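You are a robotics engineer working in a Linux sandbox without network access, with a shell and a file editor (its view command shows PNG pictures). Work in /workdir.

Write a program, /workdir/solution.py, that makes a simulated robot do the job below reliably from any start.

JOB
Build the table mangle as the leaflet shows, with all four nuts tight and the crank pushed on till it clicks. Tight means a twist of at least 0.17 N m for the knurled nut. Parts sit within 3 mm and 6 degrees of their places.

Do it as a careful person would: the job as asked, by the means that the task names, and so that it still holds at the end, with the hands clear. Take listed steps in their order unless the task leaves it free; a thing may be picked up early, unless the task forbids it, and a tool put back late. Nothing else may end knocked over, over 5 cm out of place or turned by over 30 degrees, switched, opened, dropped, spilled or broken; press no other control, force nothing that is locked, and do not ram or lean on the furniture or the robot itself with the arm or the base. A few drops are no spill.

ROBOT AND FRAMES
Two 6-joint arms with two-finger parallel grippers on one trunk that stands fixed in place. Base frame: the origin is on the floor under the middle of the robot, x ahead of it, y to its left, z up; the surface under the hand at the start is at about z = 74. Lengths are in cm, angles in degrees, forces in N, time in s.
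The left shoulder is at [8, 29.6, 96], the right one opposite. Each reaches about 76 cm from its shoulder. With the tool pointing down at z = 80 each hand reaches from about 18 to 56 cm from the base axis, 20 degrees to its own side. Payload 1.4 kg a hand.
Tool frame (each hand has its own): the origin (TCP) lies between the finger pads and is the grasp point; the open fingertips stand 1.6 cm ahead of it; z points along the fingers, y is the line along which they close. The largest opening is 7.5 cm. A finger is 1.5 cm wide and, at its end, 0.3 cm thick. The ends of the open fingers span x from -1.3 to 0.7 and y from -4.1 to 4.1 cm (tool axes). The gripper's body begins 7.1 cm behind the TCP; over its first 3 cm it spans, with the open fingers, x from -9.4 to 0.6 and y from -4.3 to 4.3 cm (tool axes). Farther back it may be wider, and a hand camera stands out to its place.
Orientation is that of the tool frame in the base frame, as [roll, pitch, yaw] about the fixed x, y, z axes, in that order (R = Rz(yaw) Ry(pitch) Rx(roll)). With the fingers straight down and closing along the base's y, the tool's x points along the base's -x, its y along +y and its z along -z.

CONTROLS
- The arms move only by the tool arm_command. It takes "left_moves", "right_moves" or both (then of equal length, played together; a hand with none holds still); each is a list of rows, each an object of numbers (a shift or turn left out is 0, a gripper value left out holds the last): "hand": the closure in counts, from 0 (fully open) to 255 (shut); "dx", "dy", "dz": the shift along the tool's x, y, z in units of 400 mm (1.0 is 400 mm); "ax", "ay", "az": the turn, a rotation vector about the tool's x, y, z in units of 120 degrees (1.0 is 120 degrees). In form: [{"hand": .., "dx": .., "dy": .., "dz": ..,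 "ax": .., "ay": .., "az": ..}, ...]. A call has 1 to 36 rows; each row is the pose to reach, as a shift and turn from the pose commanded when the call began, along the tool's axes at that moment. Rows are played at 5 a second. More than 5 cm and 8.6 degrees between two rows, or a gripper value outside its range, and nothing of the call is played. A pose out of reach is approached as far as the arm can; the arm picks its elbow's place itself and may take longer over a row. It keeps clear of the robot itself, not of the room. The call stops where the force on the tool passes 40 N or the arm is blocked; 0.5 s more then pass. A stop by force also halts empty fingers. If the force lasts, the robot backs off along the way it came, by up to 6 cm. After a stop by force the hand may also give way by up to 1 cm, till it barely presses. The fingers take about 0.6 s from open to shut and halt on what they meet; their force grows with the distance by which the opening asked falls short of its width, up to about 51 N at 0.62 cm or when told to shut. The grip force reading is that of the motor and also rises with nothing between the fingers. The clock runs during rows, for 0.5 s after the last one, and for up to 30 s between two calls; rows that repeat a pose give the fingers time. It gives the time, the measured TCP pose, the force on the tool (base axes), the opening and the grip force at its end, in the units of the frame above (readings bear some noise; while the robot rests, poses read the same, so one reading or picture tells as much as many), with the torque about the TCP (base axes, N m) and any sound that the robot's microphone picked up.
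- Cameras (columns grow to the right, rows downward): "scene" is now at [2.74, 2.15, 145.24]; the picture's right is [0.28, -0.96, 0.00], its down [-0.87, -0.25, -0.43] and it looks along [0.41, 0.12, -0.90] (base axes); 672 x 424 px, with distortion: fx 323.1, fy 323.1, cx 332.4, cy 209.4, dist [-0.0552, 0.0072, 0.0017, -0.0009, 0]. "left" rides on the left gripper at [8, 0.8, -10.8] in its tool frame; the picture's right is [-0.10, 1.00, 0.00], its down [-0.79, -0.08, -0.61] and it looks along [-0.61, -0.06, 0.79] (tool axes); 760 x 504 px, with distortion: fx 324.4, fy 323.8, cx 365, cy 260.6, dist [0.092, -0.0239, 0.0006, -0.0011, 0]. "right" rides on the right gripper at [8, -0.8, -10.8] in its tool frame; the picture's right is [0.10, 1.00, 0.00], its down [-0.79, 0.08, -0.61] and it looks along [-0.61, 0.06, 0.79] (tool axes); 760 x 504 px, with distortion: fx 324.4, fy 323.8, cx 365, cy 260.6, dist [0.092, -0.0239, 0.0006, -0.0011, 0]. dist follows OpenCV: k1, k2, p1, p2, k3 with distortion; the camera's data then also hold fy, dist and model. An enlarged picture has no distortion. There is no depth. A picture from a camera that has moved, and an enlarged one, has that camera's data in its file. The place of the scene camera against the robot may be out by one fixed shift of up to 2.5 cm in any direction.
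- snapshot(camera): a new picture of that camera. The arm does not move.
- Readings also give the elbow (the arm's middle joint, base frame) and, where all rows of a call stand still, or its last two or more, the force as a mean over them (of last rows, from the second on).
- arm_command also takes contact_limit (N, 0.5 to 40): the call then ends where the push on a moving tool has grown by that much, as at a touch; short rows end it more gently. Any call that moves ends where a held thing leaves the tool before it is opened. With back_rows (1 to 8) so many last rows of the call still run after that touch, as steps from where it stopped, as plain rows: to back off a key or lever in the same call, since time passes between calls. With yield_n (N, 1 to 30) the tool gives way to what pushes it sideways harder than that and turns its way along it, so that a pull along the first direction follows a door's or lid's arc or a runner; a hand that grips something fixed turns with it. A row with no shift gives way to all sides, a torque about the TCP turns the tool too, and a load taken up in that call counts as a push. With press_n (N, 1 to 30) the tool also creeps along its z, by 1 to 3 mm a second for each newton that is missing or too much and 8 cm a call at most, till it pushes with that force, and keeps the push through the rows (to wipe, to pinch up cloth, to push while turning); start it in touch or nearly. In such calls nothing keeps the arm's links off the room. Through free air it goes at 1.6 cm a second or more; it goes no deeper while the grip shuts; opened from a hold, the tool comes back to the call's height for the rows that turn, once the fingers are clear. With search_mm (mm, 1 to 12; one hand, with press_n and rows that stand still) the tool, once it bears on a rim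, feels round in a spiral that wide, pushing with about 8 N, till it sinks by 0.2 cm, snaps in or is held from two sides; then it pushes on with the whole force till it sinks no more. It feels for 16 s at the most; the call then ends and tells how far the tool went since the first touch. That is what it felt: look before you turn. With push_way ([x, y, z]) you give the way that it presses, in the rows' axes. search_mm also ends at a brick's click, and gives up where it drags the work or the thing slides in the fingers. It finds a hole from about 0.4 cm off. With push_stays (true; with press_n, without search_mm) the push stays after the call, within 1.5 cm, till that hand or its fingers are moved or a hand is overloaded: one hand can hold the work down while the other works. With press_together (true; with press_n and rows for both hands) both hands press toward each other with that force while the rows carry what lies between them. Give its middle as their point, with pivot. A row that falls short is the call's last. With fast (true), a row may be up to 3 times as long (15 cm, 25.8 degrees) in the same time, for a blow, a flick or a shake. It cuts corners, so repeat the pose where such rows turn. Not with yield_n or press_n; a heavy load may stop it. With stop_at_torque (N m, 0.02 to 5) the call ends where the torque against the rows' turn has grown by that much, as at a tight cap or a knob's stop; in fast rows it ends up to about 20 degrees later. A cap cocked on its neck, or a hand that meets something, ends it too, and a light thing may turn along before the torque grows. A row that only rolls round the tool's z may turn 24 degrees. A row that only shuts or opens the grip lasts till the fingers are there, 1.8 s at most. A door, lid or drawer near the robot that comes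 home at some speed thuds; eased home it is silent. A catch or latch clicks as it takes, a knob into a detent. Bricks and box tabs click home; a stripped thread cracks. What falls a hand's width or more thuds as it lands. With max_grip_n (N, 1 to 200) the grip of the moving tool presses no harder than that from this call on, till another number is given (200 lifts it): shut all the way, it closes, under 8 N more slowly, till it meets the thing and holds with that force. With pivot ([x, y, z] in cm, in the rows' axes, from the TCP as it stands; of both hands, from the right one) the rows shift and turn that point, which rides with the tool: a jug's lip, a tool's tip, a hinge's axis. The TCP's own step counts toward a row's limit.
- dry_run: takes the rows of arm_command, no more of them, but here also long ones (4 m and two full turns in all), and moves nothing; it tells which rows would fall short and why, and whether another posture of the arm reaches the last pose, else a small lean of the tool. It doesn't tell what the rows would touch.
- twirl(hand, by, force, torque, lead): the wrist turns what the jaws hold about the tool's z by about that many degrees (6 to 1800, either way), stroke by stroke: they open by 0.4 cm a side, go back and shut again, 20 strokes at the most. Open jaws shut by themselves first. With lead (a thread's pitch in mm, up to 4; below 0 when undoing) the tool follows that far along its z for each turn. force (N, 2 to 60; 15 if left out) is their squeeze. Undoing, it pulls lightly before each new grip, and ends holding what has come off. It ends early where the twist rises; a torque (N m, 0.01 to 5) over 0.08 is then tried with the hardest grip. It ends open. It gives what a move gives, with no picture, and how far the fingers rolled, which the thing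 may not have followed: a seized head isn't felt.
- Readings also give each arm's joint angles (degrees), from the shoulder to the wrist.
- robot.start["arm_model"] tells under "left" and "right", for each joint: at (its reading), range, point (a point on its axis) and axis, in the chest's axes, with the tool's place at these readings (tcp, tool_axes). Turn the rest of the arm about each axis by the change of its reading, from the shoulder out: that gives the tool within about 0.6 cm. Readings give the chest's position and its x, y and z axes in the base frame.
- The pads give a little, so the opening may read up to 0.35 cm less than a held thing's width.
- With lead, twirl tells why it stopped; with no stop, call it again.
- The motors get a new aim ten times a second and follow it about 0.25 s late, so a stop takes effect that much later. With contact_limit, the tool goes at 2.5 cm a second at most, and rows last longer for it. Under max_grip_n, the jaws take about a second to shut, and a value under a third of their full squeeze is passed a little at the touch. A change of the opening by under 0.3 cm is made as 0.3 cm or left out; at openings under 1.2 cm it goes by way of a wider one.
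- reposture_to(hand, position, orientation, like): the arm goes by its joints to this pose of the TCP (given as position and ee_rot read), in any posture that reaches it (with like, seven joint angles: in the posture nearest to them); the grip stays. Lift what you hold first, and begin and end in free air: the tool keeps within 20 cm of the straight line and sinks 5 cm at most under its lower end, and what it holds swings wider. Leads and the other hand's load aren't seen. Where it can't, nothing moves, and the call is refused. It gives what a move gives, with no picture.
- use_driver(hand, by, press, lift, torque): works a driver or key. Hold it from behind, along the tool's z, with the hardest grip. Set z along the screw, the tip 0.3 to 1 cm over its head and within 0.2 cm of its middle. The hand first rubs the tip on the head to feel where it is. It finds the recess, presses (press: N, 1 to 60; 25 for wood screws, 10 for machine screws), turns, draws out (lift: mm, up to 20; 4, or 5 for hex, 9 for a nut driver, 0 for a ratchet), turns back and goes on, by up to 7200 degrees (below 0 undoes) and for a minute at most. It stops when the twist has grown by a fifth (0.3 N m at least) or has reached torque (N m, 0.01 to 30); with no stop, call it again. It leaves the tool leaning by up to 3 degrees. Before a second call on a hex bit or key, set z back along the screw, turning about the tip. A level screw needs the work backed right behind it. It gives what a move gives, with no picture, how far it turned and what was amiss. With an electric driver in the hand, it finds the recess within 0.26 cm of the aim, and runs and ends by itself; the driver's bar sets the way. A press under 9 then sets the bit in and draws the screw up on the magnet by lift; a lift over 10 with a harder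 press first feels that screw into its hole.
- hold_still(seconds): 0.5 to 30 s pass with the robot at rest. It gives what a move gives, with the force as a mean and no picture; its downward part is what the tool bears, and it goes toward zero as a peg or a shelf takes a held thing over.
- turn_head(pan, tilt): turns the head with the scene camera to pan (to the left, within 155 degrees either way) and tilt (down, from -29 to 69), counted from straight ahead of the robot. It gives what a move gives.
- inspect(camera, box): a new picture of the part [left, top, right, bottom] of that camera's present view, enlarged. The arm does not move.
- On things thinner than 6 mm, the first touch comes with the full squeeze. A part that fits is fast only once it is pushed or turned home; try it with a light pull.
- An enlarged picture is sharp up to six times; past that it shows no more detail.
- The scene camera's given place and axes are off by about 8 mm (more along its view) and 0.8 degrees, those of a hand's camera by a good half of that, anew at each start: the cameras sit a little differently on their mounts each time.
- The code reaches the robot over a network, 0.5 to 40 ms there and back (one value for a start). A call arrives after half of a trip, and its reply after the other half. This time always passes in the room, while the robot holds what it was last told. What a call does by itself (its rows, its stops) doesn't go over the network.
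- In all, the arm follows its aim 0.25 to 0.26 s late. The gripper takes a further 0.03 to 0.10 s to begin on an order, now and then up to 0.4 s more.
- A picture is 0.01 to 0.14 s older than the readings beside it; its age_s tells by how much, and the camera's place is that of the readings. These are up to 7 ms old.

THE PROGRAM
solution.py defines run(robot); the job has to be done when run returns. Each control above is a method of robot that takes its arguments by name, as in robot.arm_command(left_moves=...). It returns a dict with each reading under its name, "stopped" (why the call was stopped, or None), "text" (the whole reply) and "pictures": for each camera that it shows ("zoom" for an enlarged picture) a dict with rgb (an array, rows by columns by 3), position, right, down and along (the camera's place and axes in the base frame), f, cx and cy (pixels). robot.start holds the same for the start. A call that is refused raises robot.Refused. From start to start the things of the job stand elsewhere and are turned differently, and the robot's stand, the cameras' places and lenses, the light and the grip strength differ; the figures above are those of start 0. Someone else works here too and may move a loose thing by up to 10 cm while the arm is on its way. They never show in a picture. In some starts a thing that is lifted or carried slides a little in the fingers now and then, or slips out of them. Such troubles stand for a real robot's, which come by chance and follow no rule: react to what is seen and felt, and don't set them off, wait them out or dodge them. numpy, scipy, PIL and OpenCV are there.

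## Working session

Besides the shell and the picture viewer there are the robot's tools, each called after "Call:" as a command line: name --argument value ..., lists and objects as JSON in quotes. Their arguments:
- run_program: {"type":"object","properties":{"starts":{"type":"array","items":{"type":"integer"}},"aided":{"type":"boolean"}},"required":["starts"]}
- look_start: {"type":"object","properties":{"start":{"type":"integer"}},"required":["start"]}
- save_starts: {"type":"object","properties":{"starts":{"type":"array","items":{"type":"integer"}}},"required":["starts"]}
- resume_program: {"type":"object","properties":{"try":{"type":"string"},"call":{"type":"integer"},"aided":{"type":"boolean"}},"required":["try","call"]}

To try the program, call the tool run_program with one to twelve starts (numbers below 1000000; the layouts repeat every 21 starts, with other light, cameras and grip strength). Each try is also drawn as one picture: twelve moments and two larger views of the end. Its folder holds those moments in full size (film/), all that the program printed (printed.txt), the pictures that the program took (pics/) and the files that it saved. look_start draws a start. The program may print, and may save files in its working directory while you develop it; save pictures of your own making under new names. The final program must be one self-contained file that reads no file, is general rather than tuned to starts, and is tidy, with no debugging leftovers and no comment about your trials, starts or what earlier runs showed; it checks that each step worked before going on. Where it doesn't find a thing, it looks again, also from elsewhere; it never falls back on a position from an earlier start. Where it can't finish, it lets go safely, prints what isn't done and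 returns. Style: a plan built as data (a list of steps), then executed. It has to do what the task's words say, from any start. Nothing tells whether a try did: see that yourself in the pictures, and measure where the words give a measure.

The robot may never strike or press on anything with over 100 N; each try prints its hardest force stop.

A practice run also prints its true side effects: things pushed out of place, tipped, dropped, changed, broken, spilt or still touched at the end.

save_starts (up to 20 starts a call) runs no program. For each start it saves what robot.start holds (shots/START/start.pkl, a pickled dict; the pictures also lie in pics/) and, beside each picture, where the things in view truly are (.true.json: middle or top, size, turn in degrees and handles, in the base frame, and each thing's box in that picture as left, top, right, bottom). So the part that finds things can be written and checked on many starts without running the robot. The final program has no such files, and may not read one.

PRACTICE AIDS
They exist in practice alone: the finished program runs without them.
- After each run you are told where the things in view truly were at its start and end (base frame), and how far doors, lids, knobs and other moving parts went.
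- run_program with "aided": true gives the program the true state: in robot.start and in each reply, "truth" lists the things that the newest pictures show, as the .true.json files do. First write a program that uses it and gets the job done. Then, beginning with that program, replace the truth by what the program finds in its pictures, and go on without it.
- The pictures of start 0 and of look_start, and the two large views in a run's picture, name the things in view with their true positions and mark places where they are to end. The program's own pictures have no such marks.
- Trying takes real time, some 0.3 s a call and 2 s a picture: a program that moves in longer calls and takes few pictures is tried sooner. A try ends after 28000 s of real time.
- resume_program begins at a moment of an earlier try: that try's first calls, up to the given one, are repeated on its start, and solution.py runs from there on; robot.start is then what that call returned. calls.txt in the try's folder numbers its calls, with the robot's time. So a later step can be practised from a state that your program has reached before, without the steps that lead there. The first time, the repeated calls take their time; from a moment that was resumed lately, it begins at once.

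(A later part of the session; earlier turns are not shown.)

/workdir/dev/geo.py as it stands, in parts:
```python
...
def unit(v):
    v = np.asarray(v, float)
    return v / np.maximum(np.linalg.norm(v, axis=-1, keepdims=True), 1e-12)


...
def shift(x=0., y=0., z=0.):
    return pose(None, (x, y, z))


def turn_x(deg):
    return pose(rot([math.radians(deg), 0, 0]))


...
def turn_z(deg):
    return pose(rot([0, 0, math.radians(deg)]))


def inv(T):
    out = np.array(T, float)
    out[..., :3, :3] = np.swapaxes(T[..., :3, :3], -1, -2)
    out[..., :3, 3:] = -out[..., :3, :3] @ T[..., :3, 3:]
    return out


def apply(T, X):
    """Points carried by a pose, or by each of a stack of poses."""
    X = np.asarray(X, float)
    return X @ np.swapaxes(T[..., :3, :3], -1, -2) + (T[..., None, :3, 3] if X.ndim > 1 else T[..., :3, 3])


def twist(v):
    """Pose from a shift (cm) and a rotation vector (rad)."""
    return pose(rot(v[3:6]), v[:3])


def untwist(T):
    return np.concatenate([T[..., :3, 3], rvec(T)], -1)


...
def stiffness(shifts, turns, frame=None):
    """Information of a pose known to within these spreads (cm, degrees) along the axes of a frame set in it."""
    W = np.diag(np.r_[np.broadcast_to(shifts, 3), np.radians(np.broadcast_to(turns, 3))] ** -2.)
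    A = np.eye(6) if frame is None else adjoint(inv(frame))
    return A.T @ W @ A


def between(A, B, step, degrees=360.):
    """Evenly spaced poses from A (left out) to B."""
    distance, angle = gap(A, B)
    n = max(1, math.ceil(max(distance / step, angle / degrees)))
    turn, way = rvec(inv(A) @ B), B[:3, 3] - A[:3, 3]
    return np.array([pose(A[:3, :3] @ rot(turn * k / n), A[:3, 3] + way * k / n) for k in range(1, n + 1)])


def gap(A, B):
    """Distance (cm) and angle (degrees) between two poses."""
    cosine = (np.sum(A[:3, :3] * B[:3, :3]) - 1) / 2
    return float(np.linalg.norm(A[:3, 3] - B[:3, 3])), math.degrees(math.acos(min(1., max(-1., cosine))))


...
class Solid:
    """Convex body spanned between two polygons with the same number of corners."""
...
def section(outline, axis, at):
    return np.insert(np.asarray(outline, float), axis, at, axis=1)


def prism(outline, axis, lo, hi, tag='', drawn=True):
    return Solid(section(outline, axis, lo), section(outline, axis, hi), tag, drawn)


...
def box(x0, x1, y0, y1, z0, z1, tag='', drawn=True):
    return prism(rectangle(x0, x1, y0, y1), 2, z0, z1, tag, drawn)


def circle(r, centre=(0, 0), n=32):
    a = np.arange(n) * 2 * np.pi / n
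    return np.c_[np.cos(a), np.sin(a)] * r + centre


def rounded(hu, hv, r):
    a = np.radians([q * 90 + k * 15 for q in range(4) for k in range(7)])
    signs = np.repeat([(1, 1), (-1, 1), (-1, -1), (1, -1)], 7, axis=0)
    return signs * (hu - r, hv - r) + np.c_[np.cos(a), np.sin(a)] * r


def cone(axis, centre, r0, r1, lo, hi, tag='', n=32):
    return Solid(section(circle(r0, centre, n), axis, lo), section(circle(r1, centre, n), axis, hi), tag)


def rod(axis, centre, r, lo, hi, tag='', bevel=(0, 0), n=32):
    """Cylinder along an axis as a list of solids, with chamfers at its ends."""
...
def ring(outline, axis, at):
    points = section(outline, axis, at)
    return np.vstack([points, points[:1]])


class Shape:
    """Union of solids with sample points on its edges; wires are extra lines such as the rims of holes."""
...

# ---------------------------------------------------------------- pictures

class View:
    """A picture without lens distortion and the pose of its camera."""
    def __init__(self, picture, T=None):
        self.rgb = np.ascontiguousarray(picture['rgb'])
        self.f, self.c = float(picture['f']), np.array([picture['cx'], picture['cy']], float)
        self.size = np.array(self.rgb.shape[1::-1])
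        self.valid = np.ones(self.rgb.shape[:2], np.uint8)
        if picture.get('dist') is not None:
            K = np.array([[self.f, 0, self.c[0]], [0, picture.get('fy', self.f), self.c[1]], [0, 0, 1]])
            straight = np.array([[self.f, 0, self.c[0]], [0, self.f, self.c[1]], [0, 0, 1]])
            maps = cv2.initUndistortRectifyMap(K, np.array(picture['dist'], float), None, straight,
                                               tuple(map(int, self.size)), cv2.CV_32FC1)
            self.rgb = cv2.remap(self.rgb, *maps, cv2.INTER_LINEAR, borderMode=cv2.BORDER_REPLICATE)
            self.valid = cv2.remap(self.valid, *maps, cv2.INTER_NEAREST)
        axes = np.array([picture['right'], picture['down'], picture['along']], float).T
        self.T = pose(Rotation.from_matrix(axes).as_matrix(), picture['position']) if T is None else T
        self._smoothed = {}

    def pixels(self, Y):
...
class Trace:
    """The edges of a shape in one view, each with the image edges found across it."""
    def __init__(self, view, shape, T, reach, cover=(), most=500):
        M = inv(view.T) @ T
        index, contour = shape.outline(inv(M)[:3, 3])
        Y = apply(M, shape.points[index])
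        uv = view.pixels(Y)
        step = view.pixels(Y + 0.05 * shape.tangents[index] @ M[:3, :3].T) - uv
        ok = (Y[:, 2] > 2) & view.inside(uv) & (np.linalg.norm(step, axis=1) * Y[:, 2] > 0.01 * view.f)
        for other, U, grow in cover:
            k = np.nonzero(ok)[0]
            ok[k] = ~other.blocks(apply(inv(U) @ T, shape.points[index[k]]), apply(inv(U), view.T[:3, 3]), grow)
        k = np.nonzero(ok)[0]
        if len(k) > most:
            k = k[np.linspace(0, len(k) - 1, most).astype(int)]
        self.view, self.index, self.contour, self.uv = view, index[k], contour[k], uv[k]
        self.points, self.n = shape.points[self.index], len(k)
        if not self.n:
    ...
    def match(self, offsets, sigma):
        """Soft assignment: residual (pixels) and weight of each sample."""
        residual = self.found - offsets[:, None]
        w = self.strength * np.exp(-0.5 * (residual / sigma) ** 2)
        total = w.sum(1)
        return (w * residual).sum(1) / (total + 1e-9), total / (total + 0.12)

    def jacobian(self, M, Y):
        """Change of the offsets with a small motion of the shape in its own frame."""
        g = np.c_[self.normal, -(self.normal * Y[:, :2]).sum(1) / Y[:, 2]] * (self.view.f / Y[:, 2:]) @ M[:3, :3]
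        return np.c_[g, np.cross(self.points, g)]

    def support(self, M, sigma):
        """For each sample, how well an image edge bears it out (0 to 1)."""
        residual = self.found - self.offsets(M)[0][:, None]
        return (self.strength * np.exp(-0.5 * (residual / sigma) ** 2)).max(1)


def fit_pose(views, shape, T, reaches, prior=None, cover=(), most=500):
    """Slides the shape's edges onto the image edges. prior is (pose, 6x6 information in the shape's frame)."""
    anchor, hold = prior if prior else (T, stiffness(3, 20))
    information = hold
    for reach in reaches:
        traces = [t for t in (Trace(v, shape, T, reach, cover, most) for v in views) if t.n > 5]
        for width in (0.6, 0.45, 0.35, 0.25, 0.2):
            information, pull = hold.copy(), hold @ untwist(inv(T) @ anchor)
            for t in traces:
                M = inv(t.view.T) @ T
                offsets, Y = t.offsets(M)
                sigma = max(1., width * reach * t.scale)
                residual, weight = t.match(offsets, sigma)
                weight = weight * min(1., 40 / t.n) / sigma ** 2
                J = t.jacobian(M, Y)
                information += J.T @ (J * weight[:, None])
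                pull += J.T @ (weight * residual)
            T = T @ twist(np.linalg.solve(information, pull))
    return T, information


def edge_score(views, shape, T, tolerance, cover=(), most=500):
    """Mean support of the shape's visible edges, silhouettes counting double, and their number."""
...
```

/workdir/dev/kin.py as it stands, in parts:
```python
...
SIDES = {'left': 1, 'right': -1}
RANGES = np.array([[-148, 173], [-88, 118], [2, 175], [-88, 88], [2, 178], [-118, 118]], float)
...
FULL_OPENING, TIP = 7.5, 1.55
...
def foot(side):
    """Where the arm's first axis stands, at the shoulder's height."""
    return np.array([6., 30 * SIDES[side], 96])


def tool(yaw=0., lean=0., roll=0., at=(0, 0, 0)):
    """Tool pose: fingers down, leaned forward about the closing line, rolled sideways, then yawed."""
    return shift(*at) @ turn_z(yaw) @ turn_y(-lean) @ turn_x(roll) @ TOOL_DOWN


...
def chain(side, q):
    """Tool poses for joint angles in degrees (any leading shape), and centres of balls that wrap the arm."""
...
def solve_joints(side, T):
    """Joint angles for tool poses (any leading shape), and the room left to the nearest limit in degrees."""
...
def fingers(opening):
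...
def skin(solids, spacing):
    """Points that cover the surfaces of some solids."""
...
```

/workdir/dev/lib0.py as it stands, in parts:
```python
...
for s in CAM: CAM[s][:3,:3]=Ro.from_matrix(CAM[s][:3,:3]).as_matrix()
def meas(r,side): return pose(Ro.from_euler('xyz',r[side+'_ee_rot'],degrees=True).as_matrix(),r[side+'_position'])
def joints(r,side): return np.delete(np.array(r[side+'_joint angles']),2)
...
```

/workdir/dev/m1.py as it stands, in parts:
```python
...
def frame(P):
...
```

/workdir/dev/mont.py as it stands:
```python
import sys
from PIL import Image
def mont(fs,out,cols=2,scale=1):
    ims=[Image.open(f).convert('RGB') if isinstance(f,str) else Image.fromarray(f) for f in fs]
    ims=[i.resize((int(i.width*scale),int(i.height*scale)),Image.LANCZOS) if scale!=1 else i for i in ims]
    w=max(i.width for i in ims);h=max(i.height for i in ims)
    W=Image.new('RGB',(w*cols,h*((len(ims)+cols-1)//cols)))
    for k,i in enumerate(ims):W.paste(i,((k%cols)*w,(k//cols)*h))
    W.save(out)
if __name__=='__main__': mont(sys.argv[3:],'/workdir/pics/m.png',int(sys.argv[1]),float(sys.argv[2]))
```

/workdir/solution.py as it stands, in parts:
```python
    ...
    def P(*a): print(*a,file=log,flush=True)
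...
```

View /workdir/pics/m.png

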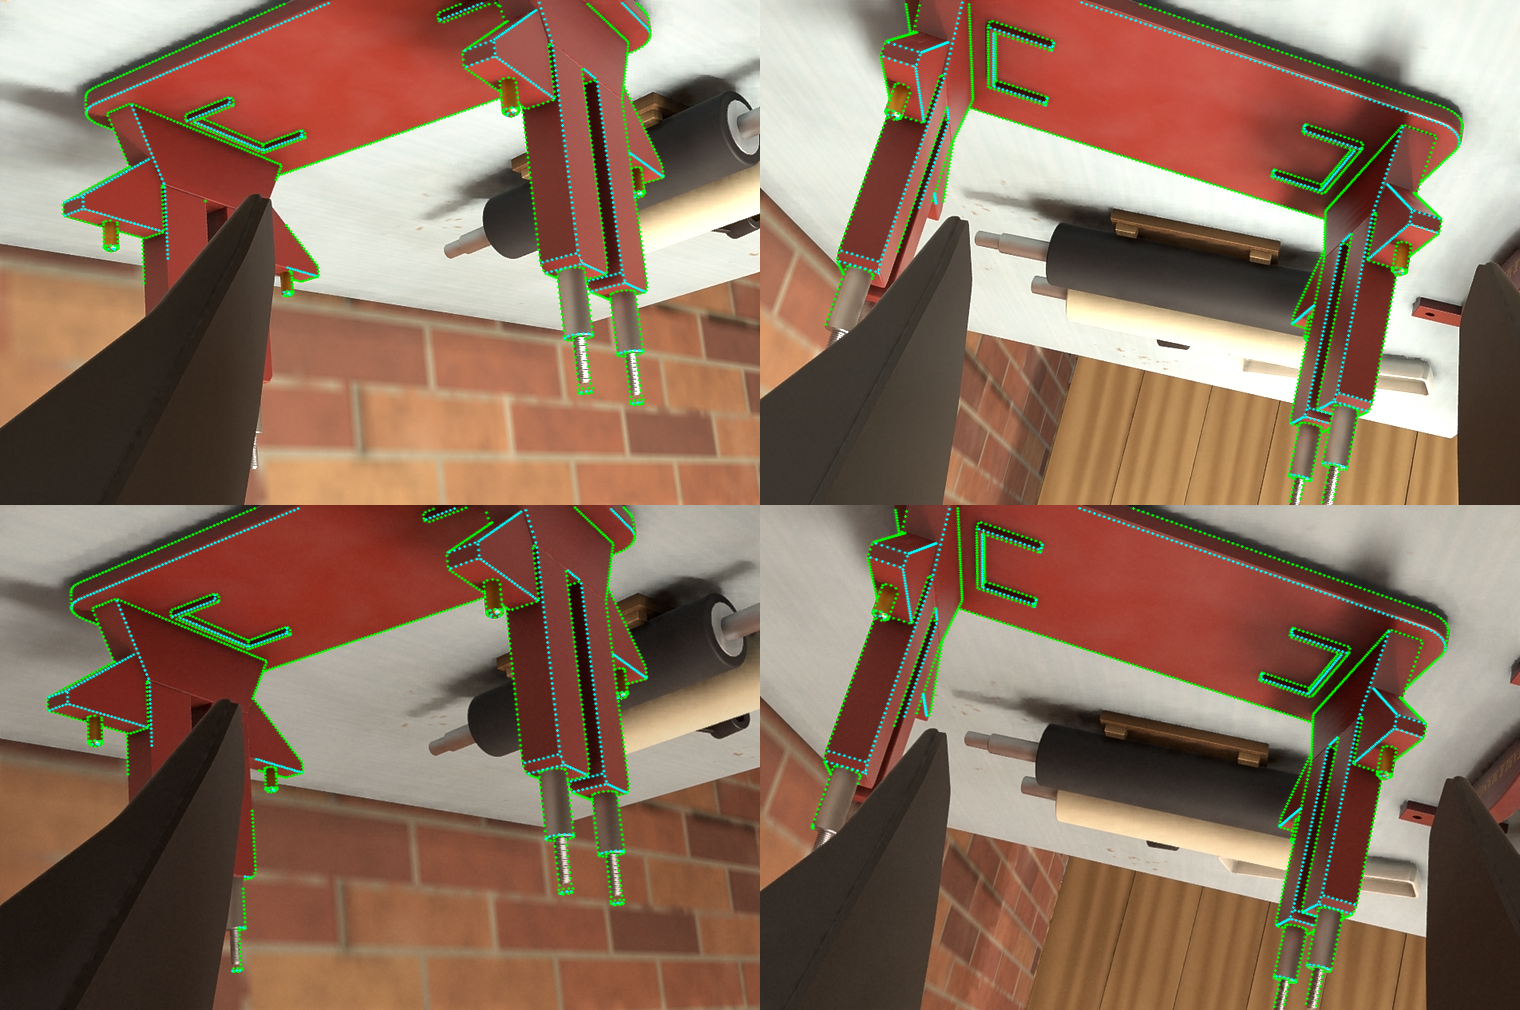

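```bash
cd /workdir/dev; cat > parts.py <<'E'
from kin import *

# ---------------------------------------------------------------- the parts

TABLE = 74.
CHEEK, STUD, BOARD_PEG = 12.6, 2.92, 7.04
POST_TOP, SPACER_TOP, STUD_TOP, BRACKET_TOP = 15.9, 19., 21.4, 8.
HALF_TURN = [np.eye(4), turn_z(180)]


def frame_shape():
    solids = [prism(rounded(15, 7.42, 1.95), 2, 0, 0.98, 'base')]
    for sx in (1, -1):
        x = sx * CHEEK
        solids.append(prism([(-6.2, 0.98), (6.2, 0.98), (3.98, 5.25), (-3.98, 5.25)], 0, x - 0.97, x + 0.97, 'foot'))
        solids.append(box(sx * 10.22, sx * 10.52, -2.91, 2.91, 0.98, 1.38, 'guide'))
        for sy in (1, -1):
            post = [(0.87, 5.25), (3.98, 5.25), (3.98, 15.47), (3.68, POST_TOP), (1.1, POST_TOP), (0.87, 15.4)]
            bracket = [(3.98, 3.2), (9.4, 7.27), (9.4, BRACKET_TOP), (3.98, BRACKET_TOP)]
            solids.append(prism(np.array(post) * (sy, 1), 0, x - 0.97, x + 0.97, 'post'))
            solids.append(prism(np.array(bracket) * (sy, 1), 0, x - 0.77, x + 0.77, 'bracket'))
            solids.append(box(sx * 7.1, sx * 10.52, sy * 2.91, sy * 3.21, 0.98, 1.38, 'guide'))
            solids += rod(2, (x, sy * STUD), 0.64, POST_TOP, SPACER_TOP, 'spacer')
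            solids += rod(2, (x, sy * STUD), 0.28, SPACER_TOP, STUD_TOP, 'stud', (0, 0.1))
            solids += rod(2, (x, sy * BOARD_PEG), 0.36, BRACKET_TOP, 9.55, 'peg', (0, 0.14))
    return Shape(solids, spacing=0.2)


def bearing_solids(back, face):
    """Block with two flanges and a round seat in one face."""
    r, depth = 0.83, 0.37
    ys = np.linspace(-1, 1, 7) * math.sqrt(r * r - (r - depth) ** 2)
    zs = np.r_[face, face - np.sign(face - back) * (np.sqrt(r * r - ys ** 2) - r + depth), face]
    solids = []
    for x0, x1, half in ((-1.1, 1.1, 0.82), (1.1, 1.5, 1.4), (-1.5, -1.1, 1.4)):
        y = np.r_[-half, ys, half]
        solids += [prism([(y[i], back), (y[i + 1], back), (y[i + 1], zs[i + 1]), (y[i], zs[i])], 0, x0, x1)
                   for i in range(8)]
    return solids


def roller_shape(long_end):
    solids = rod(0, (0, 0), 2.5, -10.8, 10.8, 'body', (0.2, 0.2)) + rod(0, (0, 0), 0.8, -10.8, -14.4, 'shaft', (0, 0.12))
    if long_end:
        solids += rod(0, (0, 0), 0.8, 10.8, 15.1, 'shaft') + rod(0, (0, 0), 0.6, 15.1, 17.2, 'shaft', (0, 0.12))
    else:
        solids += rod(0, (0, 0), 0.8, 10.8, 14.4, 'shaft', (0, 0.12))
    return Shape(solids, [ring(circle(1.7), 0, s * 10.8) for s in (1, -1)], spacing=0.2)


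def rail_shape():
    x = np.linspace(-11.4, 11.4, 17)
    arch = np.r_[np.c_[x, 3.8 - 2.93 * (x / 11.4) ** 2], [(11.4, 0), (-11.4, 0)]]
    solids = [box(s * 11.4, s * 13.8, -4.1, 4.1, 0, 0.72, 'plate') for s in (1, -1)] + [prism(arch, 1, -0.72, 0.72)]
    holes = [ring(circle(0.36, (a * CHEEK, b * STUD)), 2, 0.72) for a in (1, -1) for b in (1, -1)]
    return Shape(solids, holes, spacing=0.15)


def crank_shape():
    solids = rod(0, (0, 0), 1.3, 0, 2.4, 'hub') + [box(1.4, 2.2, -0.8, 0.8, -6.5, 0, 'arm')]
    return Shape(solids + rod(0, (0, -5.5), 1.1, 2.2, 8.5, 'handle'), [ring(circle(0.62), 0, 0)], spacing=0.12)


def pinches(centres, closing, width, leans, depths=(0.65,), cost=0.):
    """Grips as (tool pose in the part's frame, width, cost). closing turns the tool about the centre."""
    return [(shift(*centre) @ closing @ tool(0, lean) @ shift(0.05, 0, -depth), width, cost + 0.3 * i + 0.4 * j)
            for i, centre in enumerate(centres) for lean in leans for j, depth in enumerate(depths)]


class Kind:
    """A sort of part: its shape, the turns that leave it unchanged, its grips and the sides it can lie on."""

    def __init__(self, name, count, shape, turns, grips=(), ups=((0, 0, 1),), spare=1.6, force=200):
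        self.name, self.count, self.shape, self.turns = name, count, shape, np.array(turns)
        self.grips, self.widths, self.costs = (np.array([g[k] for g in grips]) for k in range(3))
        self.ups, self.spare, self.force = unit(ups), spare, force
        self.skin = skin(shape.solids, 0.9)


ANY_LEAN, SOME_LEAN = range(-170, 181, 10), range(-30, 46, 5)
ABOUT_X, ABOUT_Z = [turn_x(a) for a in range(0, 360, 15)], [turn_z(a) for a in range(0, 360, 15)]
ALONG = [(x, 0) for x in (0, 2, -2, 4, -4)]
STRAIGHT, ACROSS = np.eye(4), turn_z(90)
BLOCK_UPS = [(0, 0, 1), (0, 1, 0), (1, 0, 0), (0, 0, -1)]

FRAME = Kind('frame', 1, frame_shape(), HALF_TURN,
             [g for s in (1, -1) for g in
              pinches([(CHEEK, s * 2.4, z) for z in (9, 12, 14.5)], ACROSS, 2., range(-80, 81, 10), (0.,)) +
              pinches([(CHEEK, s * 7, 6.8)], ACROSS, 1.6, range(-80, 81, 10), (0.3,)) +
              pinches([(CHEEK, s * 2.43, z) for z in (9, 12, 14.5)], STRAIGHT, 3.1, range(-80, 81, 10), (0.2,), 0.5)],
             spare=1.2)
PAN = Kind('drip pan', 1, Shape([Solid(section(rounded(9.8, 2.55, 0.75), 2, 0), section(rounded(10, 2.75, 0.75), 2, 2))],
                                [ring(rounded(9.8, 2.55, 0.55), 2, 2)], spacing=0.15),
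           HALF_TURN, pinches([(x, y, 1.2) for x, y in ALONG], STRAIGHT, 5.4, SOME_LEAN), spare=1.8, force=20)
WOOD = Kind('wooden bearing', 2, Shape(bearing_solids(0, 2.2), spacing=0.07), HALF_TURN,
            pinches([(0, 0, 1.3), (0, 0, 0.9)], ACROSS, 3., ANY_LEAN, (0.65, 1.)) +
            pinches([(1.1, 0, 1.1)], STRAIGHT, 2.8, ANY_LEAN, (0.65, 1.), 1.), BLOCK_UPS)
BRASS = Kind('brass bearing', 2, Shape(bearing_solids(3, 0) + rod(2, (0, 0), 0.49, 3, 4.2, bevel=(0, 0.12)), spacing=0.07),
             HALF_TURN, pinches([(0, 0, 2.), (0, 0, 1.5)], ACROSS, 3., ANY_LEAN, (0.65, 1.)) +
             pinches([(1.1, 0, 1.6)], STRAIGHT, 2.8, ANY_LEAN, (0.65, 1.), 1.), BLOCK_UPS[:3])
DRIVE_ROLLER = Kind('drive roller', 1, roller_shape(True), ABOUT_X,
                    pinches([(x, 0, 0) for x in (0.3, 1.8, -1.2)], STRAIGHT, 5., SOME_LEAN, (0.,)))
TOP_ROLLER = Kind('top roller', 1, roller_shape(False), ABOUT_X + [turn_z(180) @ T for T in ABOUT_X],
                  pinches([(x, 0, 0) for x in (0, 1.5, -1.5)], STRAIGHT, 5., SOME_LEAN, (0.,)))
SPRING = Kind('spring', 2, Shape(rod(2, (0, 0), 0.88, 0, 2.6), [ring(circle(0.65), 2, z) for z in (0, 2.6)], spacing=0.06),
              ABOUT_Z + [shift(z=2.6) @ turn_x(180) @ T for T in ABOUT_Z],
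              pinches([(0, 0, 1.7), (0, 0, 1.3)], STRAIGHT, 1.8, range(-90, 91, 10), (0.5, 0.9)), [(0, 0, 1), (1, 0, 0)])
RAIL = Kind('top rail', 1, rail_shape(), HALF_TURN, pinches([(x, y, 2.7) for x, y in ALONG], STRAIGHT, 1.45, SOME_LEAN))
NUT = Kind('knurled nut', 4, Shape(rod(2, (0, 0), 0.8, 0, 0.6) + rod(2, (0, 0), 1.18, 0.6, 1.6),
                                   [ring(circle(0.3), 2, z) for z in (0, 1.6)], spacing=0.06),
           ABOUT_Z, pinches([(0, 0, 1.1)], STRAIGHT, 2.35, ANY_LEAN, (0.65, 1.)),
           [(0, 0, 1), (0.47, 0, 0.88), (1, 0, 0), (0, 0, -1)])
BOARD = Kind('feed board', 2, Shape([box(-13.8, 13.8, -2.4, 2.4, 0, 1.2)],
                                    [ring(circle(0.44, (s * CHEEK, 0)), 2, 1.2) for s in (1, -1)], spacing=0.15),
             HALF_TURN, pinches([(x, y, 0.75) for x, y in ALONG], STRAIGHT, 4.8, SOME_LEAN, (0.95, 1.25)))
CRANK = Kind('crank', 1, crank_shape(), [np.eye(4)],
             [g for a in (90, -90) for flip in HALF_TURN
              for g in pinches([(0.9, 0, 0)], turn_x(a) @ flip, 2.6, SOME_LEAN, (0.6,))], [(0, 1, 0), (0, -1, 0)])
PARTS = [FRAME, PAN, WOOD, DRIVE_ROLLER, TOP_ROLLER, BRASS, SPRING, RAIL, NUT, BOARD, CRANK]

PEG_BOARD = Kind('peg board', 1, Shape([box(-13, 13, -5.5, 5.5, 0, 0.9)]), HALF_TURN)
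CRADLE = Kind('cradle', 1, Shape([box(-7, 7, -7.5, 7.5, 0, 0.8)]), HALF_TURN)


class Thing:
    """A thing in the room. A fitted part has a place in the frame's coordinates and moves with it."""

    def __init__(self, kind, T):
        self.kind, self.shape, self.T, self.place = kind, kind.shape, T, None

    @property
    def centre(self):
        return apply(self.T, self.shape.centre)
E
cat > space.py <<'E'
from parts import *

# ---------------------------------------------------------------- free space

CELL, CORNER, CELLS = 0.2, np.array([-40., -90.]), (720, 1040)
ROBOT_BODY = Shape([box(-4, 16, -42, 42, 79, 85), cone(2, (0, 0), 5, 5, 85, 152)] +
                   [cone(2, foot(side)[:2], 4.5, 4.5, 85, 99) for side in SIDES])


def cell_of(X):
    ij = np.round((X[..., :2] - CORNER) / CELL).astype(int)
    return np.clip(ij[..., 0], 0, CELLS[0] - 1), np.clip(ij[..., 1], 0, CELLS[1] - 1)


def stamp(heights, shape, T):
    """Raises a height map to the top of a shape."""
    for solid in shape.solids:
        corners = apply(T, solid.corners)
        (i0, i1), (j0, j1) = cell_of(np.array([corners.min(0) - CELL, corners.max(0) + CELL]))
        x, y = np.ogrid[i0:i1 + 1, j0:j1 + 1]
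        top, bottom = np.inf, -np.inf
        for a, b, c, d in solid.planes @ inv(T):
            z = (CELL / 2 * math.hypot(a, b) - d - a * (x * CELL + CORNER[0]) - b * (y * CELL + CORNER[1]))
            if c >= 0:
                top = np.minimum(top, z / max(c, 1e-6))
            else:
                bottom = np.maximum(bottom, z / min(c, -1e-6))
        top = np.where(top >= bottom, np.minimum(top, corners[:, 2].max()), 0)
        heights[i0:i1 + 1, j0:j1 + 1] = np.maximum(heights[i0:i1 + 1, j0:j1 + 1], top)


def disc(radius):
    n = int(radius + 0.5)
    return (np.hypot(*np.ogrid[-n:n + 1, -n:n + 1]) <= radius + 0.3).astype(np.uint8)


class Relief:
    """Height map of the table and of some shapes on it."""

    def __init__(self, items):
        self.heights = np.full(CELLS, TABLE, np.float32)
        for shape, T in items:
            stamp(self.heights, shape, T)
        self._swollen = {}

    def under(self, X, radius):
        """The greatest height within a radius of each point."""
        pool = 1 if radius < 1.5 else 4
        if radius not in self._swollen:
            heights = self.heights.reshape(CELLS[0] // pool, pool, -1, pool).max((1, 3))
            self._swollen[radius] = cv2.dilate(heights, disc(radius / CELL / pool))
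        i, j = cell_of(X)
        return self._swollen[radius][i // pool, j // pool]

    def clear(self, X, radius, above=None):
        """Whether balls about the points (last but one axis) all stay above the relief."""
        return (X[..., 2] - (radius if above is None else above) > self.under(X, radius)).all(-1)


def line_of(a, b, pace):
    """Steps from a to b, both included, none longer than pace in any coordinate."""
    return np.linspace(a, b, max(1, math.ceil(np.max(np.abs(b - a) / pace))) + 1)


def find_route(a, b, free, pace, spread, rng, tries=500):
    """Corners of a short route from a to b along which free holds, or None."""
    def open_between(p, q):
        steps = line_of(p, q, pace)[1:-1]
        return not len(steps) or (free(steps[::3]).all() and free(steps).all())

    def length(route):
        return np.linalg.norm(np.diff(route, axis=0) / pace, axis=1).sum()

    if open_between(a, b):
        return [a, b]
    trees = [([a], [0]), ([b], [0])]
    for n in range(tries):
        centres = a + rng.uniform(-0.1, 1.1, (24, 1)) * (b - a)
        samples = centres + rng.normal(size=centres.shape) * spread * (0.3 + min(1.5, n / 60))
        samples = samples[free(samples)]
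        if not len(samples):
            continue
        joined = []
        for nodes, parents in trees:
            nearest = np.argsort(np.linalg.norm((np.array(nodes) - samples[0]) / pace, axis=1))[:2]
            parent = next((k for k in nearest if open_between(nodes[k], samples[0])), None)
            if parent is not None:
                nodes.append(samples[0])
                parents.append(parent)
                branch, k = [samples[0]], parent
                while k:
                    branch, k = branch + [nodes[k]], parents[k]
                joined.append(branch + [nodes[0]])
        if len(joined) == 2:
            route = joined[0][::-1] + joined[1][1:]
            break
    else:
        return None
    for _ in range(40):
        if len(route) == 2:
            break
        k = rng.integers(1, len(route) - 1)
        middle = route[k] + rng.uniform(0.1, 0.6) * (route[k - 1] + rng.uniform() * (route[k + 1] - route[k - 1]) - route[k])
        for shorter in (route[:k] + route[k + 1:], route[:k] + [middle] + route[k + 1:]):
            changed = shorter[k - 1:k + 1 + len(shorter) - len(route) + 1]
            if length(shorter) < length(route) and all(map(open_between, changed, changed[1:])):
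                route = shorter
                break
    return route
E
cat > arm.py <<'E'
from space import *
from functools import lru_cache
from scipy.optimize import least_squares

# ---------------------------------------------------------------- driving an arm

JOINT_PACE = np.array([1.5, 1.5, 1.5, 2.5, 3., 5.])
JOINT_SPREAD = np.array([12., 18, 20, 25, 20, 30])
# Spreads of the arm's errors: joint offsets, sag of four joints, shift and turn of the tool, shift of the base.
ERROR_SPREAD = np.r_[[1.5] * 6, [1.] * 4, [0.25] * 3, [1.5] * 3, [0.15] * 3]


class Trouble(Exception):
    """Something did not work out; the step may be tried again."""


def reading_pose(reply, side):
    R = Rotation.from_euler('xyz', reply[side + '_ee_rot'], degrees=True).as_matrix()
    return pose(R, reply[side + '_position'])


@lru_cache(None)
def _hand(tenths):
    solids = fingers(tenths / 10)
    whole = Shape(solids, spacing=0.12)
    sharp = (whole.points[:, 2] > -5) & (whole.points[:, [0, 2]].max(1) > -3)
    rest = [s for s in solids if s.tag != 'finger'] + [box(-10, -7.3, -1.5, 1.5, -11.5, -8.6),
                                                       box(-2, 7, -0.9, 0.9, -12.6, -11.2),
                                                       box(6.8, 9.2, -1.8, 1.8, -12, -9.6)]
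    return (Shape(solids, layout=tuple(a[sharp] for a in whole.layout)),
            skin([s for s in solids if s.tag == 'finger'], 0.6), skin(rest, 1.4))


def hand(opening):
    """The hand's shape, and points on its fingers and on the rest of it."""
    return _hand(int(round(opening * 10)))


class Arm:
    """One arm with its camera. Poses are true ones: the readings corrected by the arm's fitted errors."""

    def __init__(self, robot, side):
        self.robot, self.side, self.reply = robot, side, robot.start
        self.commanded = self.measured
        self.camera = robot.start['pictures'][side]
        self.given_mount = self.mount = inv(self.measured) @ View(self.camera).T
        self.errors = np.zeros(len(ERROR_SPREAD))
        self.held = self.in_hand = self.other = None
        self.rng = np.random.default_rng(0)

    def __getitem__(self, name):
        return self.reply[f'{self.side}_{name}']

    @property
    def measured(self):
        return reading_pose(self.reply, self.side)

    @property
    def q(self):
        return solve_joints(self.side, self.measured)[0]

    @property
    def T(self):
        return self.pose(self.q)

    @property
    def opening(self):
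        return min(FULL_OPENING, max(0., self['width']))

    def slack(self, q, errors):
        """How far the joints truly stand from their readings."""
        fore, wrist = np.radians(q[..., 1] + q[..., 2]), np.radians(q[..., 1:4].sum(-1))
        hand_out, swing = np.sin(wrist) * np.sin(np.radians(q[..., 4])), np.cos(wrist) * np.cos(np.radians(q[..., 4]))
        none = 0 * fore
        loads = np.stack([none, np.sin(np.radians(q[..., 1])), np.sin(fore), hand_out, swing, none], -1)
        return errors[:6] + loads * np.r_[0, errors[6:10], 0]

    def pose(self, q, errors=None):
        e = self.errors if errors is None else errors
        return shift(*e[16:]) @ chain(self.side, q + self.slack(q, e))[0] @ twist(np.r_[e[10:13], np.radians(e[13:16])])

    def joints(self, T):
        """The readings that put the tool at these poses, and the room left to the limits."""
        e = self.errors
        true, room = solve_joints(self.side, shift(*-e[16:]) @ T @ inv(twist(np.r_[e[10:13], np.radians(e[13:16])])))
        q = true - self.slack(true - self.slack(true, e), e)
        bend = np.radians(q[..., 2]) - math.atan2(6, 24.5)
        stretch = np.where(true[..., 2] > 13.8, np.degrees(bend) / 2.5, room)
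        return q, np.minimum(np.minimum(q - RANGES[:, 0], RANGES[:, 1] - q).min(-1), stretch)

    def free(self, q, relief, opening, margin=0., load=None):
        """Whether the arm, with a load given by points in the tool's frame, is clear at these joint angles."""
        T, balls = self.pose(q), chain(self.side, q)[1]
        _, finger_points, body_points = hand(opening)
        ok = (relief.clear(apply(T, finger_points), 0.1 + margin) & relief.clear(balls, 4.5 + min(margin, 1.)) &
              relief.clear(apply(T, body_points), 0.8 + margin, 0.3 + margin) &
              (np.minimum(q - RANGES[:, 0], RANGES[:, 1] - q).min(-1) > 1.5))
        if load is not None:
            ok &= relief.clear(apply(T, load), max(0.2, margin), margin)
        mine, others = np.concatenate([balls, apply(T, HAND_BALLS)], -2), self.other.balls()
        return ok & (np.linalg.norm(mine[..., None, :] - others, axis=-1).min((-1, -2)) > 11)

    def balls(self):
        T, balls = chain(self.side, self.q)
        return np.vstack([balls, apply(T, HAND_BALLS)])

    def take_reply(self, reply):
        self.reply = self.other.reply = reply
        return reply

    def play(self, commands, closure=None, **options):
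        """Plays commanded poses as rows. Returns why the arm stopped, or None."""
        while len(commands):
            steps = untwist(inv(self.commanded) @ commands[:36])
            steps = np.c_[steps[:, :3] / 40, np.degrees(steps[:, 3:]) / 120]
            n = int(np.argmax(np.r_[np.maximum(np.abs(steps[:, :3]).max(1), np.linalg.norm(steps[:, 3:], axis=1)), 2] > 1))
            rows = [dict(zip(('dx', 'dy', 'dz', 'ax', 'ay', 'az'), map(float, step))) for step in steps[:n]]
            if closure is not None:
                rows[0]['hand'] = closure
            stopped = self.take_reply(self.robot.arm_command(**{self.side + '_moves': rows}, **options))['stopped']
            self.commanded, commands = (self.measured, []) if stopped else (commands[n - 1], commands[n:])
            if stopped:
                return stopped
        return None

    def settle(self):
        """After a move through free air, a command that the arm did not follow has been cut short by the robot."""
        distance, angle = gap(self.commanded, self.measured)
        if distance > 0.5 or angle > 2:
            self.commanded = self.measured

    def glide(self, goals, step=1.5, **options):
        """Straight lines through some poses. Returns why the arm stopped, or None."""
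        stops = [self.pose(solve_joints(self.side, self.commanded)[0])] + list(np.reshape(goals, (-1, 4, 4)))
        q, room = self.joints(np.concatenate([between(a, b, step, 3 * step if step < 2 else 6) for a, b in zip(stops, stops[1:])]))
        if room.min() < 0:
            raise Trouble('a straight move leaves the reach of the arm')
        return self.play(chain(self.side, q)[0], **options)

    def move(self, goals, step=1.5, **options):
        stopped = self.glide(goals, step, **options)
        if stopped:
            raise Trouble(f'the {self.side} arm was stopped: {stopped}')

    def travel(self, T, relief, opening=None):
        """Goes to a pose round everything on the table."""
        goal, room = self.joints(T)
        start = solve_joints(self.side, self.commanded)[0]
        load = None if self.held is None else apply(self.in_hand, self.held.kind.skin)
        width = self.opening if opening is None else max(opening, self.opening)
        ends = np.array([start, goal])
        for margin in (2., 1.2, 0.6, 0.3, 0.):
            if room > 0 and self.free(ends, relief, width, margin, load)[int(not margin):].all():
                route = find_route(start, goal, lambda q: self.free(q, relief, width, margin, load),
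                                   JOINT_PACE, JOINT_SPREAD, self.rng, 150)
                if route:
                    break
        else:
            raise Trouble(f'no free way for the {self.side} arm')
        step, commands = 3.5 if self.held is None else 2.2, []
        for a, b in zip(route, route[1:]):
            fine = chain(self.side, line_of(a, b, 1.))[0]
            steps = np.array([gap(p, q) for p, q in zip(fine, fine[1:])]) / (step, 7.)
            n = max(1, math.ceil(steps.max() * len(steps)))
            commands += list(chain(self.side, np.linspace(a, b, n + 1)[list(range(1, n + 1)) + [n]])[0])
        stopped = self.play(np.array(commands), None if opening is None else closure_for(opening))
        if stopped:
            raise Trouble(f'the {self.side} arm was stopped: {stopped}')
        self.settle()

    def open(self, opening):
        self.play(np.array([self.commanded] * 2), closure_for(opening))

    def close(self, force):
        self.play(np.array([self.commanded] * 4), 255, max_grip_n=force)

    def look(self, points=None, spare=1., area=None):
        """An enlarged picture that shows some points, or an area of the camera's picture."""
        if area is None:
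            area = picture_box(self.camera, apply(inv(self.T @ self.mount), points), spare)
        picture = self.robot.inspect(camera=self.side, box=area)['pictures']['zoom']
        view = View(picture)
        view.q = solve_joints(self.side, view.T @ inv(self.given_mount))[0]
        view.tool = self.pose(view.q)
        view.T, view.cover = view.tool @ self.mount, [(hand(self.opening)[0], view.tool, 0.12)]
        return view

    def find_mount(self):
        """Fits the camera's place on the hand to the outlines of the fingers."""
        sights = []
        for opening in (2.5, FULL_OPENING):
            self.open(opening)
            view = self.look(area=[130, 150, 600, 462])
            view.T = self.given_mount
            sights.append((view, hand(self.opening)[0]))
        hold = stiffness((0.25, 0.25, 0.5), 0.3, self.given_mount)
        view, shape = sights[-1]
        starts = [shift(*self.given_mount[:3, :3] @ (a, b, 0)) for a in (-0.4, 0, 0.4) for b in (-0.4, 0, 0.4)]
        fits = [fit_pose([view], shape, T, (0.6, 0.4, 0.2), (np.eye(4), hold))[0] for T in starts]
        T = max(fits, key=lambda T: edge_score([view], shape, T, 0.04)[0])
        for reach in (0.2, 0.1, 0.06):
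            traces = [Trace(view, shape, T, reach, most=900) for view, shape in sights]
            for _ in range(4):
                information, pull = hold.copy(), hold @ untwist(inv(T))
                for t in traces:
                    H, g = t.equations(inv(t.view.T) @ T, max(1., 0.3 * reach * t.scale), t.contour)
                    information, pull = information + H, pull + g
                T = T @ twist(np.linalg.solve(information, pull))
        self.mount = inv(T) @ self.given_mount


HAND_BALLS = np.array([[0., 0, -1], [-6, 0, -6], [-1, 0, -6], [6.5, 0, -11]])


def closure_for(opening):
    return int(round(255 * (1 - min(opening, FULL_OPENING) / FULL_OPENING)))


def picture_box(camera, Y, spare):
    """The part of a camera's picture that shows points given in its frame, with some centimetres to spare."""
    Y = Y[Y[:, 2] > 1] if (Y[:, 2] > 1).any() else np.array([[0., 0, 1]])
    size = np.array(camera['rgb'].shape[1::-1], float)
    xy = (Y[:, :2] / Y[:, 2:]).clip(-1.3, 1.3)
    r2 = (xy ** 2).sum(1, keepdims=True)
    uv = xy * (1 + r2 * (camera['dist'][0] + r2 * camera['dist'][1])) * camera['f'] + (camera['cx'], camera['cy'])
    border = spare * camera['f'] / Y[:, 2:]
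    lo, hi = (uv - border).min(0).clip(0, size), (uv + border).max(0).clip(0, size)
    half = size / 2 * np.clip(((hi - lo) / size).max(), 1 / 6, 1)
    middle = ((lo + hi) / 2).clip(half, size - half)
    return [int(v) for v in np.round(np.r_[middle - half, middle + half])]


def fit_errors(arms, sightings, places):
    """Fits the arms' errors and the frame's places on the table (x, y, yaw) to sightings of the frame.

    A sighting is (arm, joint angles, pose of the tool in the frame, its information, index of the place)."""
    n = len(ERROR_SPREAD)
    groups = []
    for k, arm in enumerate(arms):
        own = [s for s in sightings if s[0] is arm]
        if own:
            noise = np.linalg.inv(stiffness(0.08, 0.2))
            roots = [np.linalg.cholesky(np.linalg.inv(np.linalg.inv(s[3]) + noise)).T for s in own]
            groups.append((k, arm, np.array([s[1] for s in own]), np.array([s[2] for s in own]), np.array(roots),
                           [s[4] for s in own]))

    def misfits(x):
        frames = np.array([shift(a, b, TABLE) @ turn_z(c) for a, b, c in x[2 * n:].reshape(-1, 3)])
        out = [x[:2 * n] / np.tile(ERROR_SPREAD, 2), (x[2 * n:] - np.ravel(places)) / 5]
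        for k, arm, q, seen, roots, index in groups:
            e = (roots @ untwist(inv(frames[index] @ seen) @ arm.pose(q, x[k * n:k * n + n]))[..., None])[..., 0]
            out.append((e / (1 + (e ** 2).mean(1, keepdims=True) / 4) ** 0.35).ravel())
        return np.concatenate(out)

    x = least_squares(misfits, np.r_[arms[0].errors, arms[1].errors, np.ravel(places)], x_scale='jac', max_nfev=40).x
    arms[0].errors, arms[1].errors = x[:n], x[n:2 * n]
    return x[2 * n:].reshape(-1, 3)
E
python3 - <<'E'
s=open('geo.py').read()
s=s.replace('''    def support(self, M, sigma):''','''    def equations(self, M, sigma, weights=1.):
        """Normal equations for a small motion of the shape in its own frame."""
        offsets, Y = self.offsets(M)
        residual, weight = self.match(offsets, sigma)
        weight, J = weight * weights / sigma ** 2, self.jacobian(M, Y)
        return J.T @ (J * weight[:, None]), J.T @ (weight * residual)

    def support(self, M, sigma):''')
a=s.index("                M = inv(t.view.T) @ T\n                offsets, Y");b=s.index("            T = T @ twist(np.linalg.solve(information, pull))\n    return T, information")
s=s[:a]+'''                H, g = t.equations(inv(t.view.T) @ T, max(1., width * reach * t.scale), min(1., 40 / t.n))
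                information, pull = information + H, pull + g
'''+s[b:]
s=s.replace("        self._smoothed = {}\n","        self.cover, self._smoothed = [], {}\n").replace("for other, U, grow in cover:","for other, U, grow in list(cover) + view.cover:")
open('geo.py','w').write(s)
E
cat > t3.py <<'E'
import time;t=time.time()
from arm import *
print('import',time.time()-t)
from dbg import *
for k in PARTS: print(k.name,len(k.shape.points),len(k.skin),len(k.grips),len(k.turns))
print([len(a) for a in hand(4)[1:]])
res=pickle.load(open('a1.pkl','rb'))
class R: pass
for s,F in ((7,(46.8,14.6,167)),(11,(52.1,17.6,-88))):
    r=R();r.start=pickle.load(open(f'../shots/{s}/start.pkl','rb'));A=[Arm(r,x) for x in SIDES];Ft=shift(F[0],F[1],74)@turn_z(F[2])
    al=[(a,solve_joints(a.side,x[1])[0],inv(Ft)@x[2],stiffness(.03,.05),0) for a in A for x in res[s,a.side] if x[3]>.45]
    for step in (1,3,5):
        for a in A:a.errors*=0
        t=time.time();P=fit_errors(A,al[::step],[F]);G=shift(P[0,0],P[0,1],74)@turn_z(P[0,2])
        E=np.array([untwist(inv(G@x[2])@x[0].pose(x[1])) for x in al]);E[:,3:]*=57.3
        print(s,step,len(al[::step]),P,np.sqrt((E**2).mean(0)),'%.2f'%(time.time()-t))
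        if step==1: print(np.round(A[0].errors,1),np.round(A[1].errors,1),sep='\n')
    T=tool(20,10,5,(40,20,80));q,room=A[0].joints(T);print(gap(A[0].pose(q),T),room)
t=time.time();Rf=Relief([(FRAME.shape,Ft),(ROBOT_BODY,np.eye(4)),(TOP_ROLLER.shape,shift(40,50,77.4))]);print('relief',time.time()-t)
A[0].other=A[1]
t=time.time();Q=np.tile(q,(30,1));A[0].free(Q,Rf,4,1.2);print(time.time()-t);t=time.time();print(A[0].free(Q,Rf,4,1.2)[0]);print(time.time()-t)
E
python3 t3.py
```

```text
import 1.4435904026031494
frame 8850 2368 238 2
drip pan 1339 378 80 2
wooden bearing 987 69 216 2
drive roller 5805 710 48 24
top roller 5332 692 48 48
brass bearing 1856 102 216 2
spring 1696 34 76 48
top rail 1472 402 80 2
knurled nut 1375 27 72 24
feed board 933 434 160 2
crank 2768 110 64 1
[524, 229]
7 1 52 [[ 47.259  14.164 167.258]] [0.093 0.07  0.087 0.175 0.159 0.174] 0.34
[-0.5  0.2  0.2 -1.7 -2.   0.7  0.2  0.4  0.6  0.3  0.  -0.  -0.1 -0.1 -0.3 -0.6  0.  -0.  -0.3]
[-0.   0.3 -0.7 -0.5  1.  -1.8  0.3  1.1  0.9 -0.1 -0.1 -0.2 -0.   0.1 -0.4 -1.4 -0.   0.  -0.4]
7 3 18 [[ 47.265  14.106 167.09 ]] [0.118 0.078 0.092 0.198 0.16  0.172] 0.35
7 5 11 [[ 47.395  14.367 167.397]] [0.175 0.094 0.094 0.178 0.182 0.178] 0.23
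(3.0229300172056385e-05, 6.53234485931659e-05) 36.417948438926146
11 1 52 [[ 52.332  17.348 -88.223]] [0.104 0.09  0.109 0.168 0.178 0.298] 0.32
[ 0.5 -0.1  0.3 -0.7  0.7 -1.9  0.   0.5  0.4  0.2 -0.   0.1 -0.1 -0.  -0.2  1.5 -0.  -0.3 -0.3]
[-0.1  0.3 -0.6  0.5  1.5 -1.5  0.2  0.9  1.4 -0.2  0.  -0.1  0.1 -0.1 -0.4 -1.2  0.   0.3 -0.3]
11 3 18 [[ 52.338  17.293 -88.355]] [0.141 0.114 0.098 0.202 0.249 0.31 ] 0.21
11 5 11 [[ 52.473  17.684 -87.846]] [0.204 0.136 0.113 0.202 0.226 0.292] 0.20
(3.0822901683676825e-05, 9.400819389205958e-05) 36.43105456015021
relief 0.018630504608154297
0.04881787300109863
True
0.001669168472290039
```

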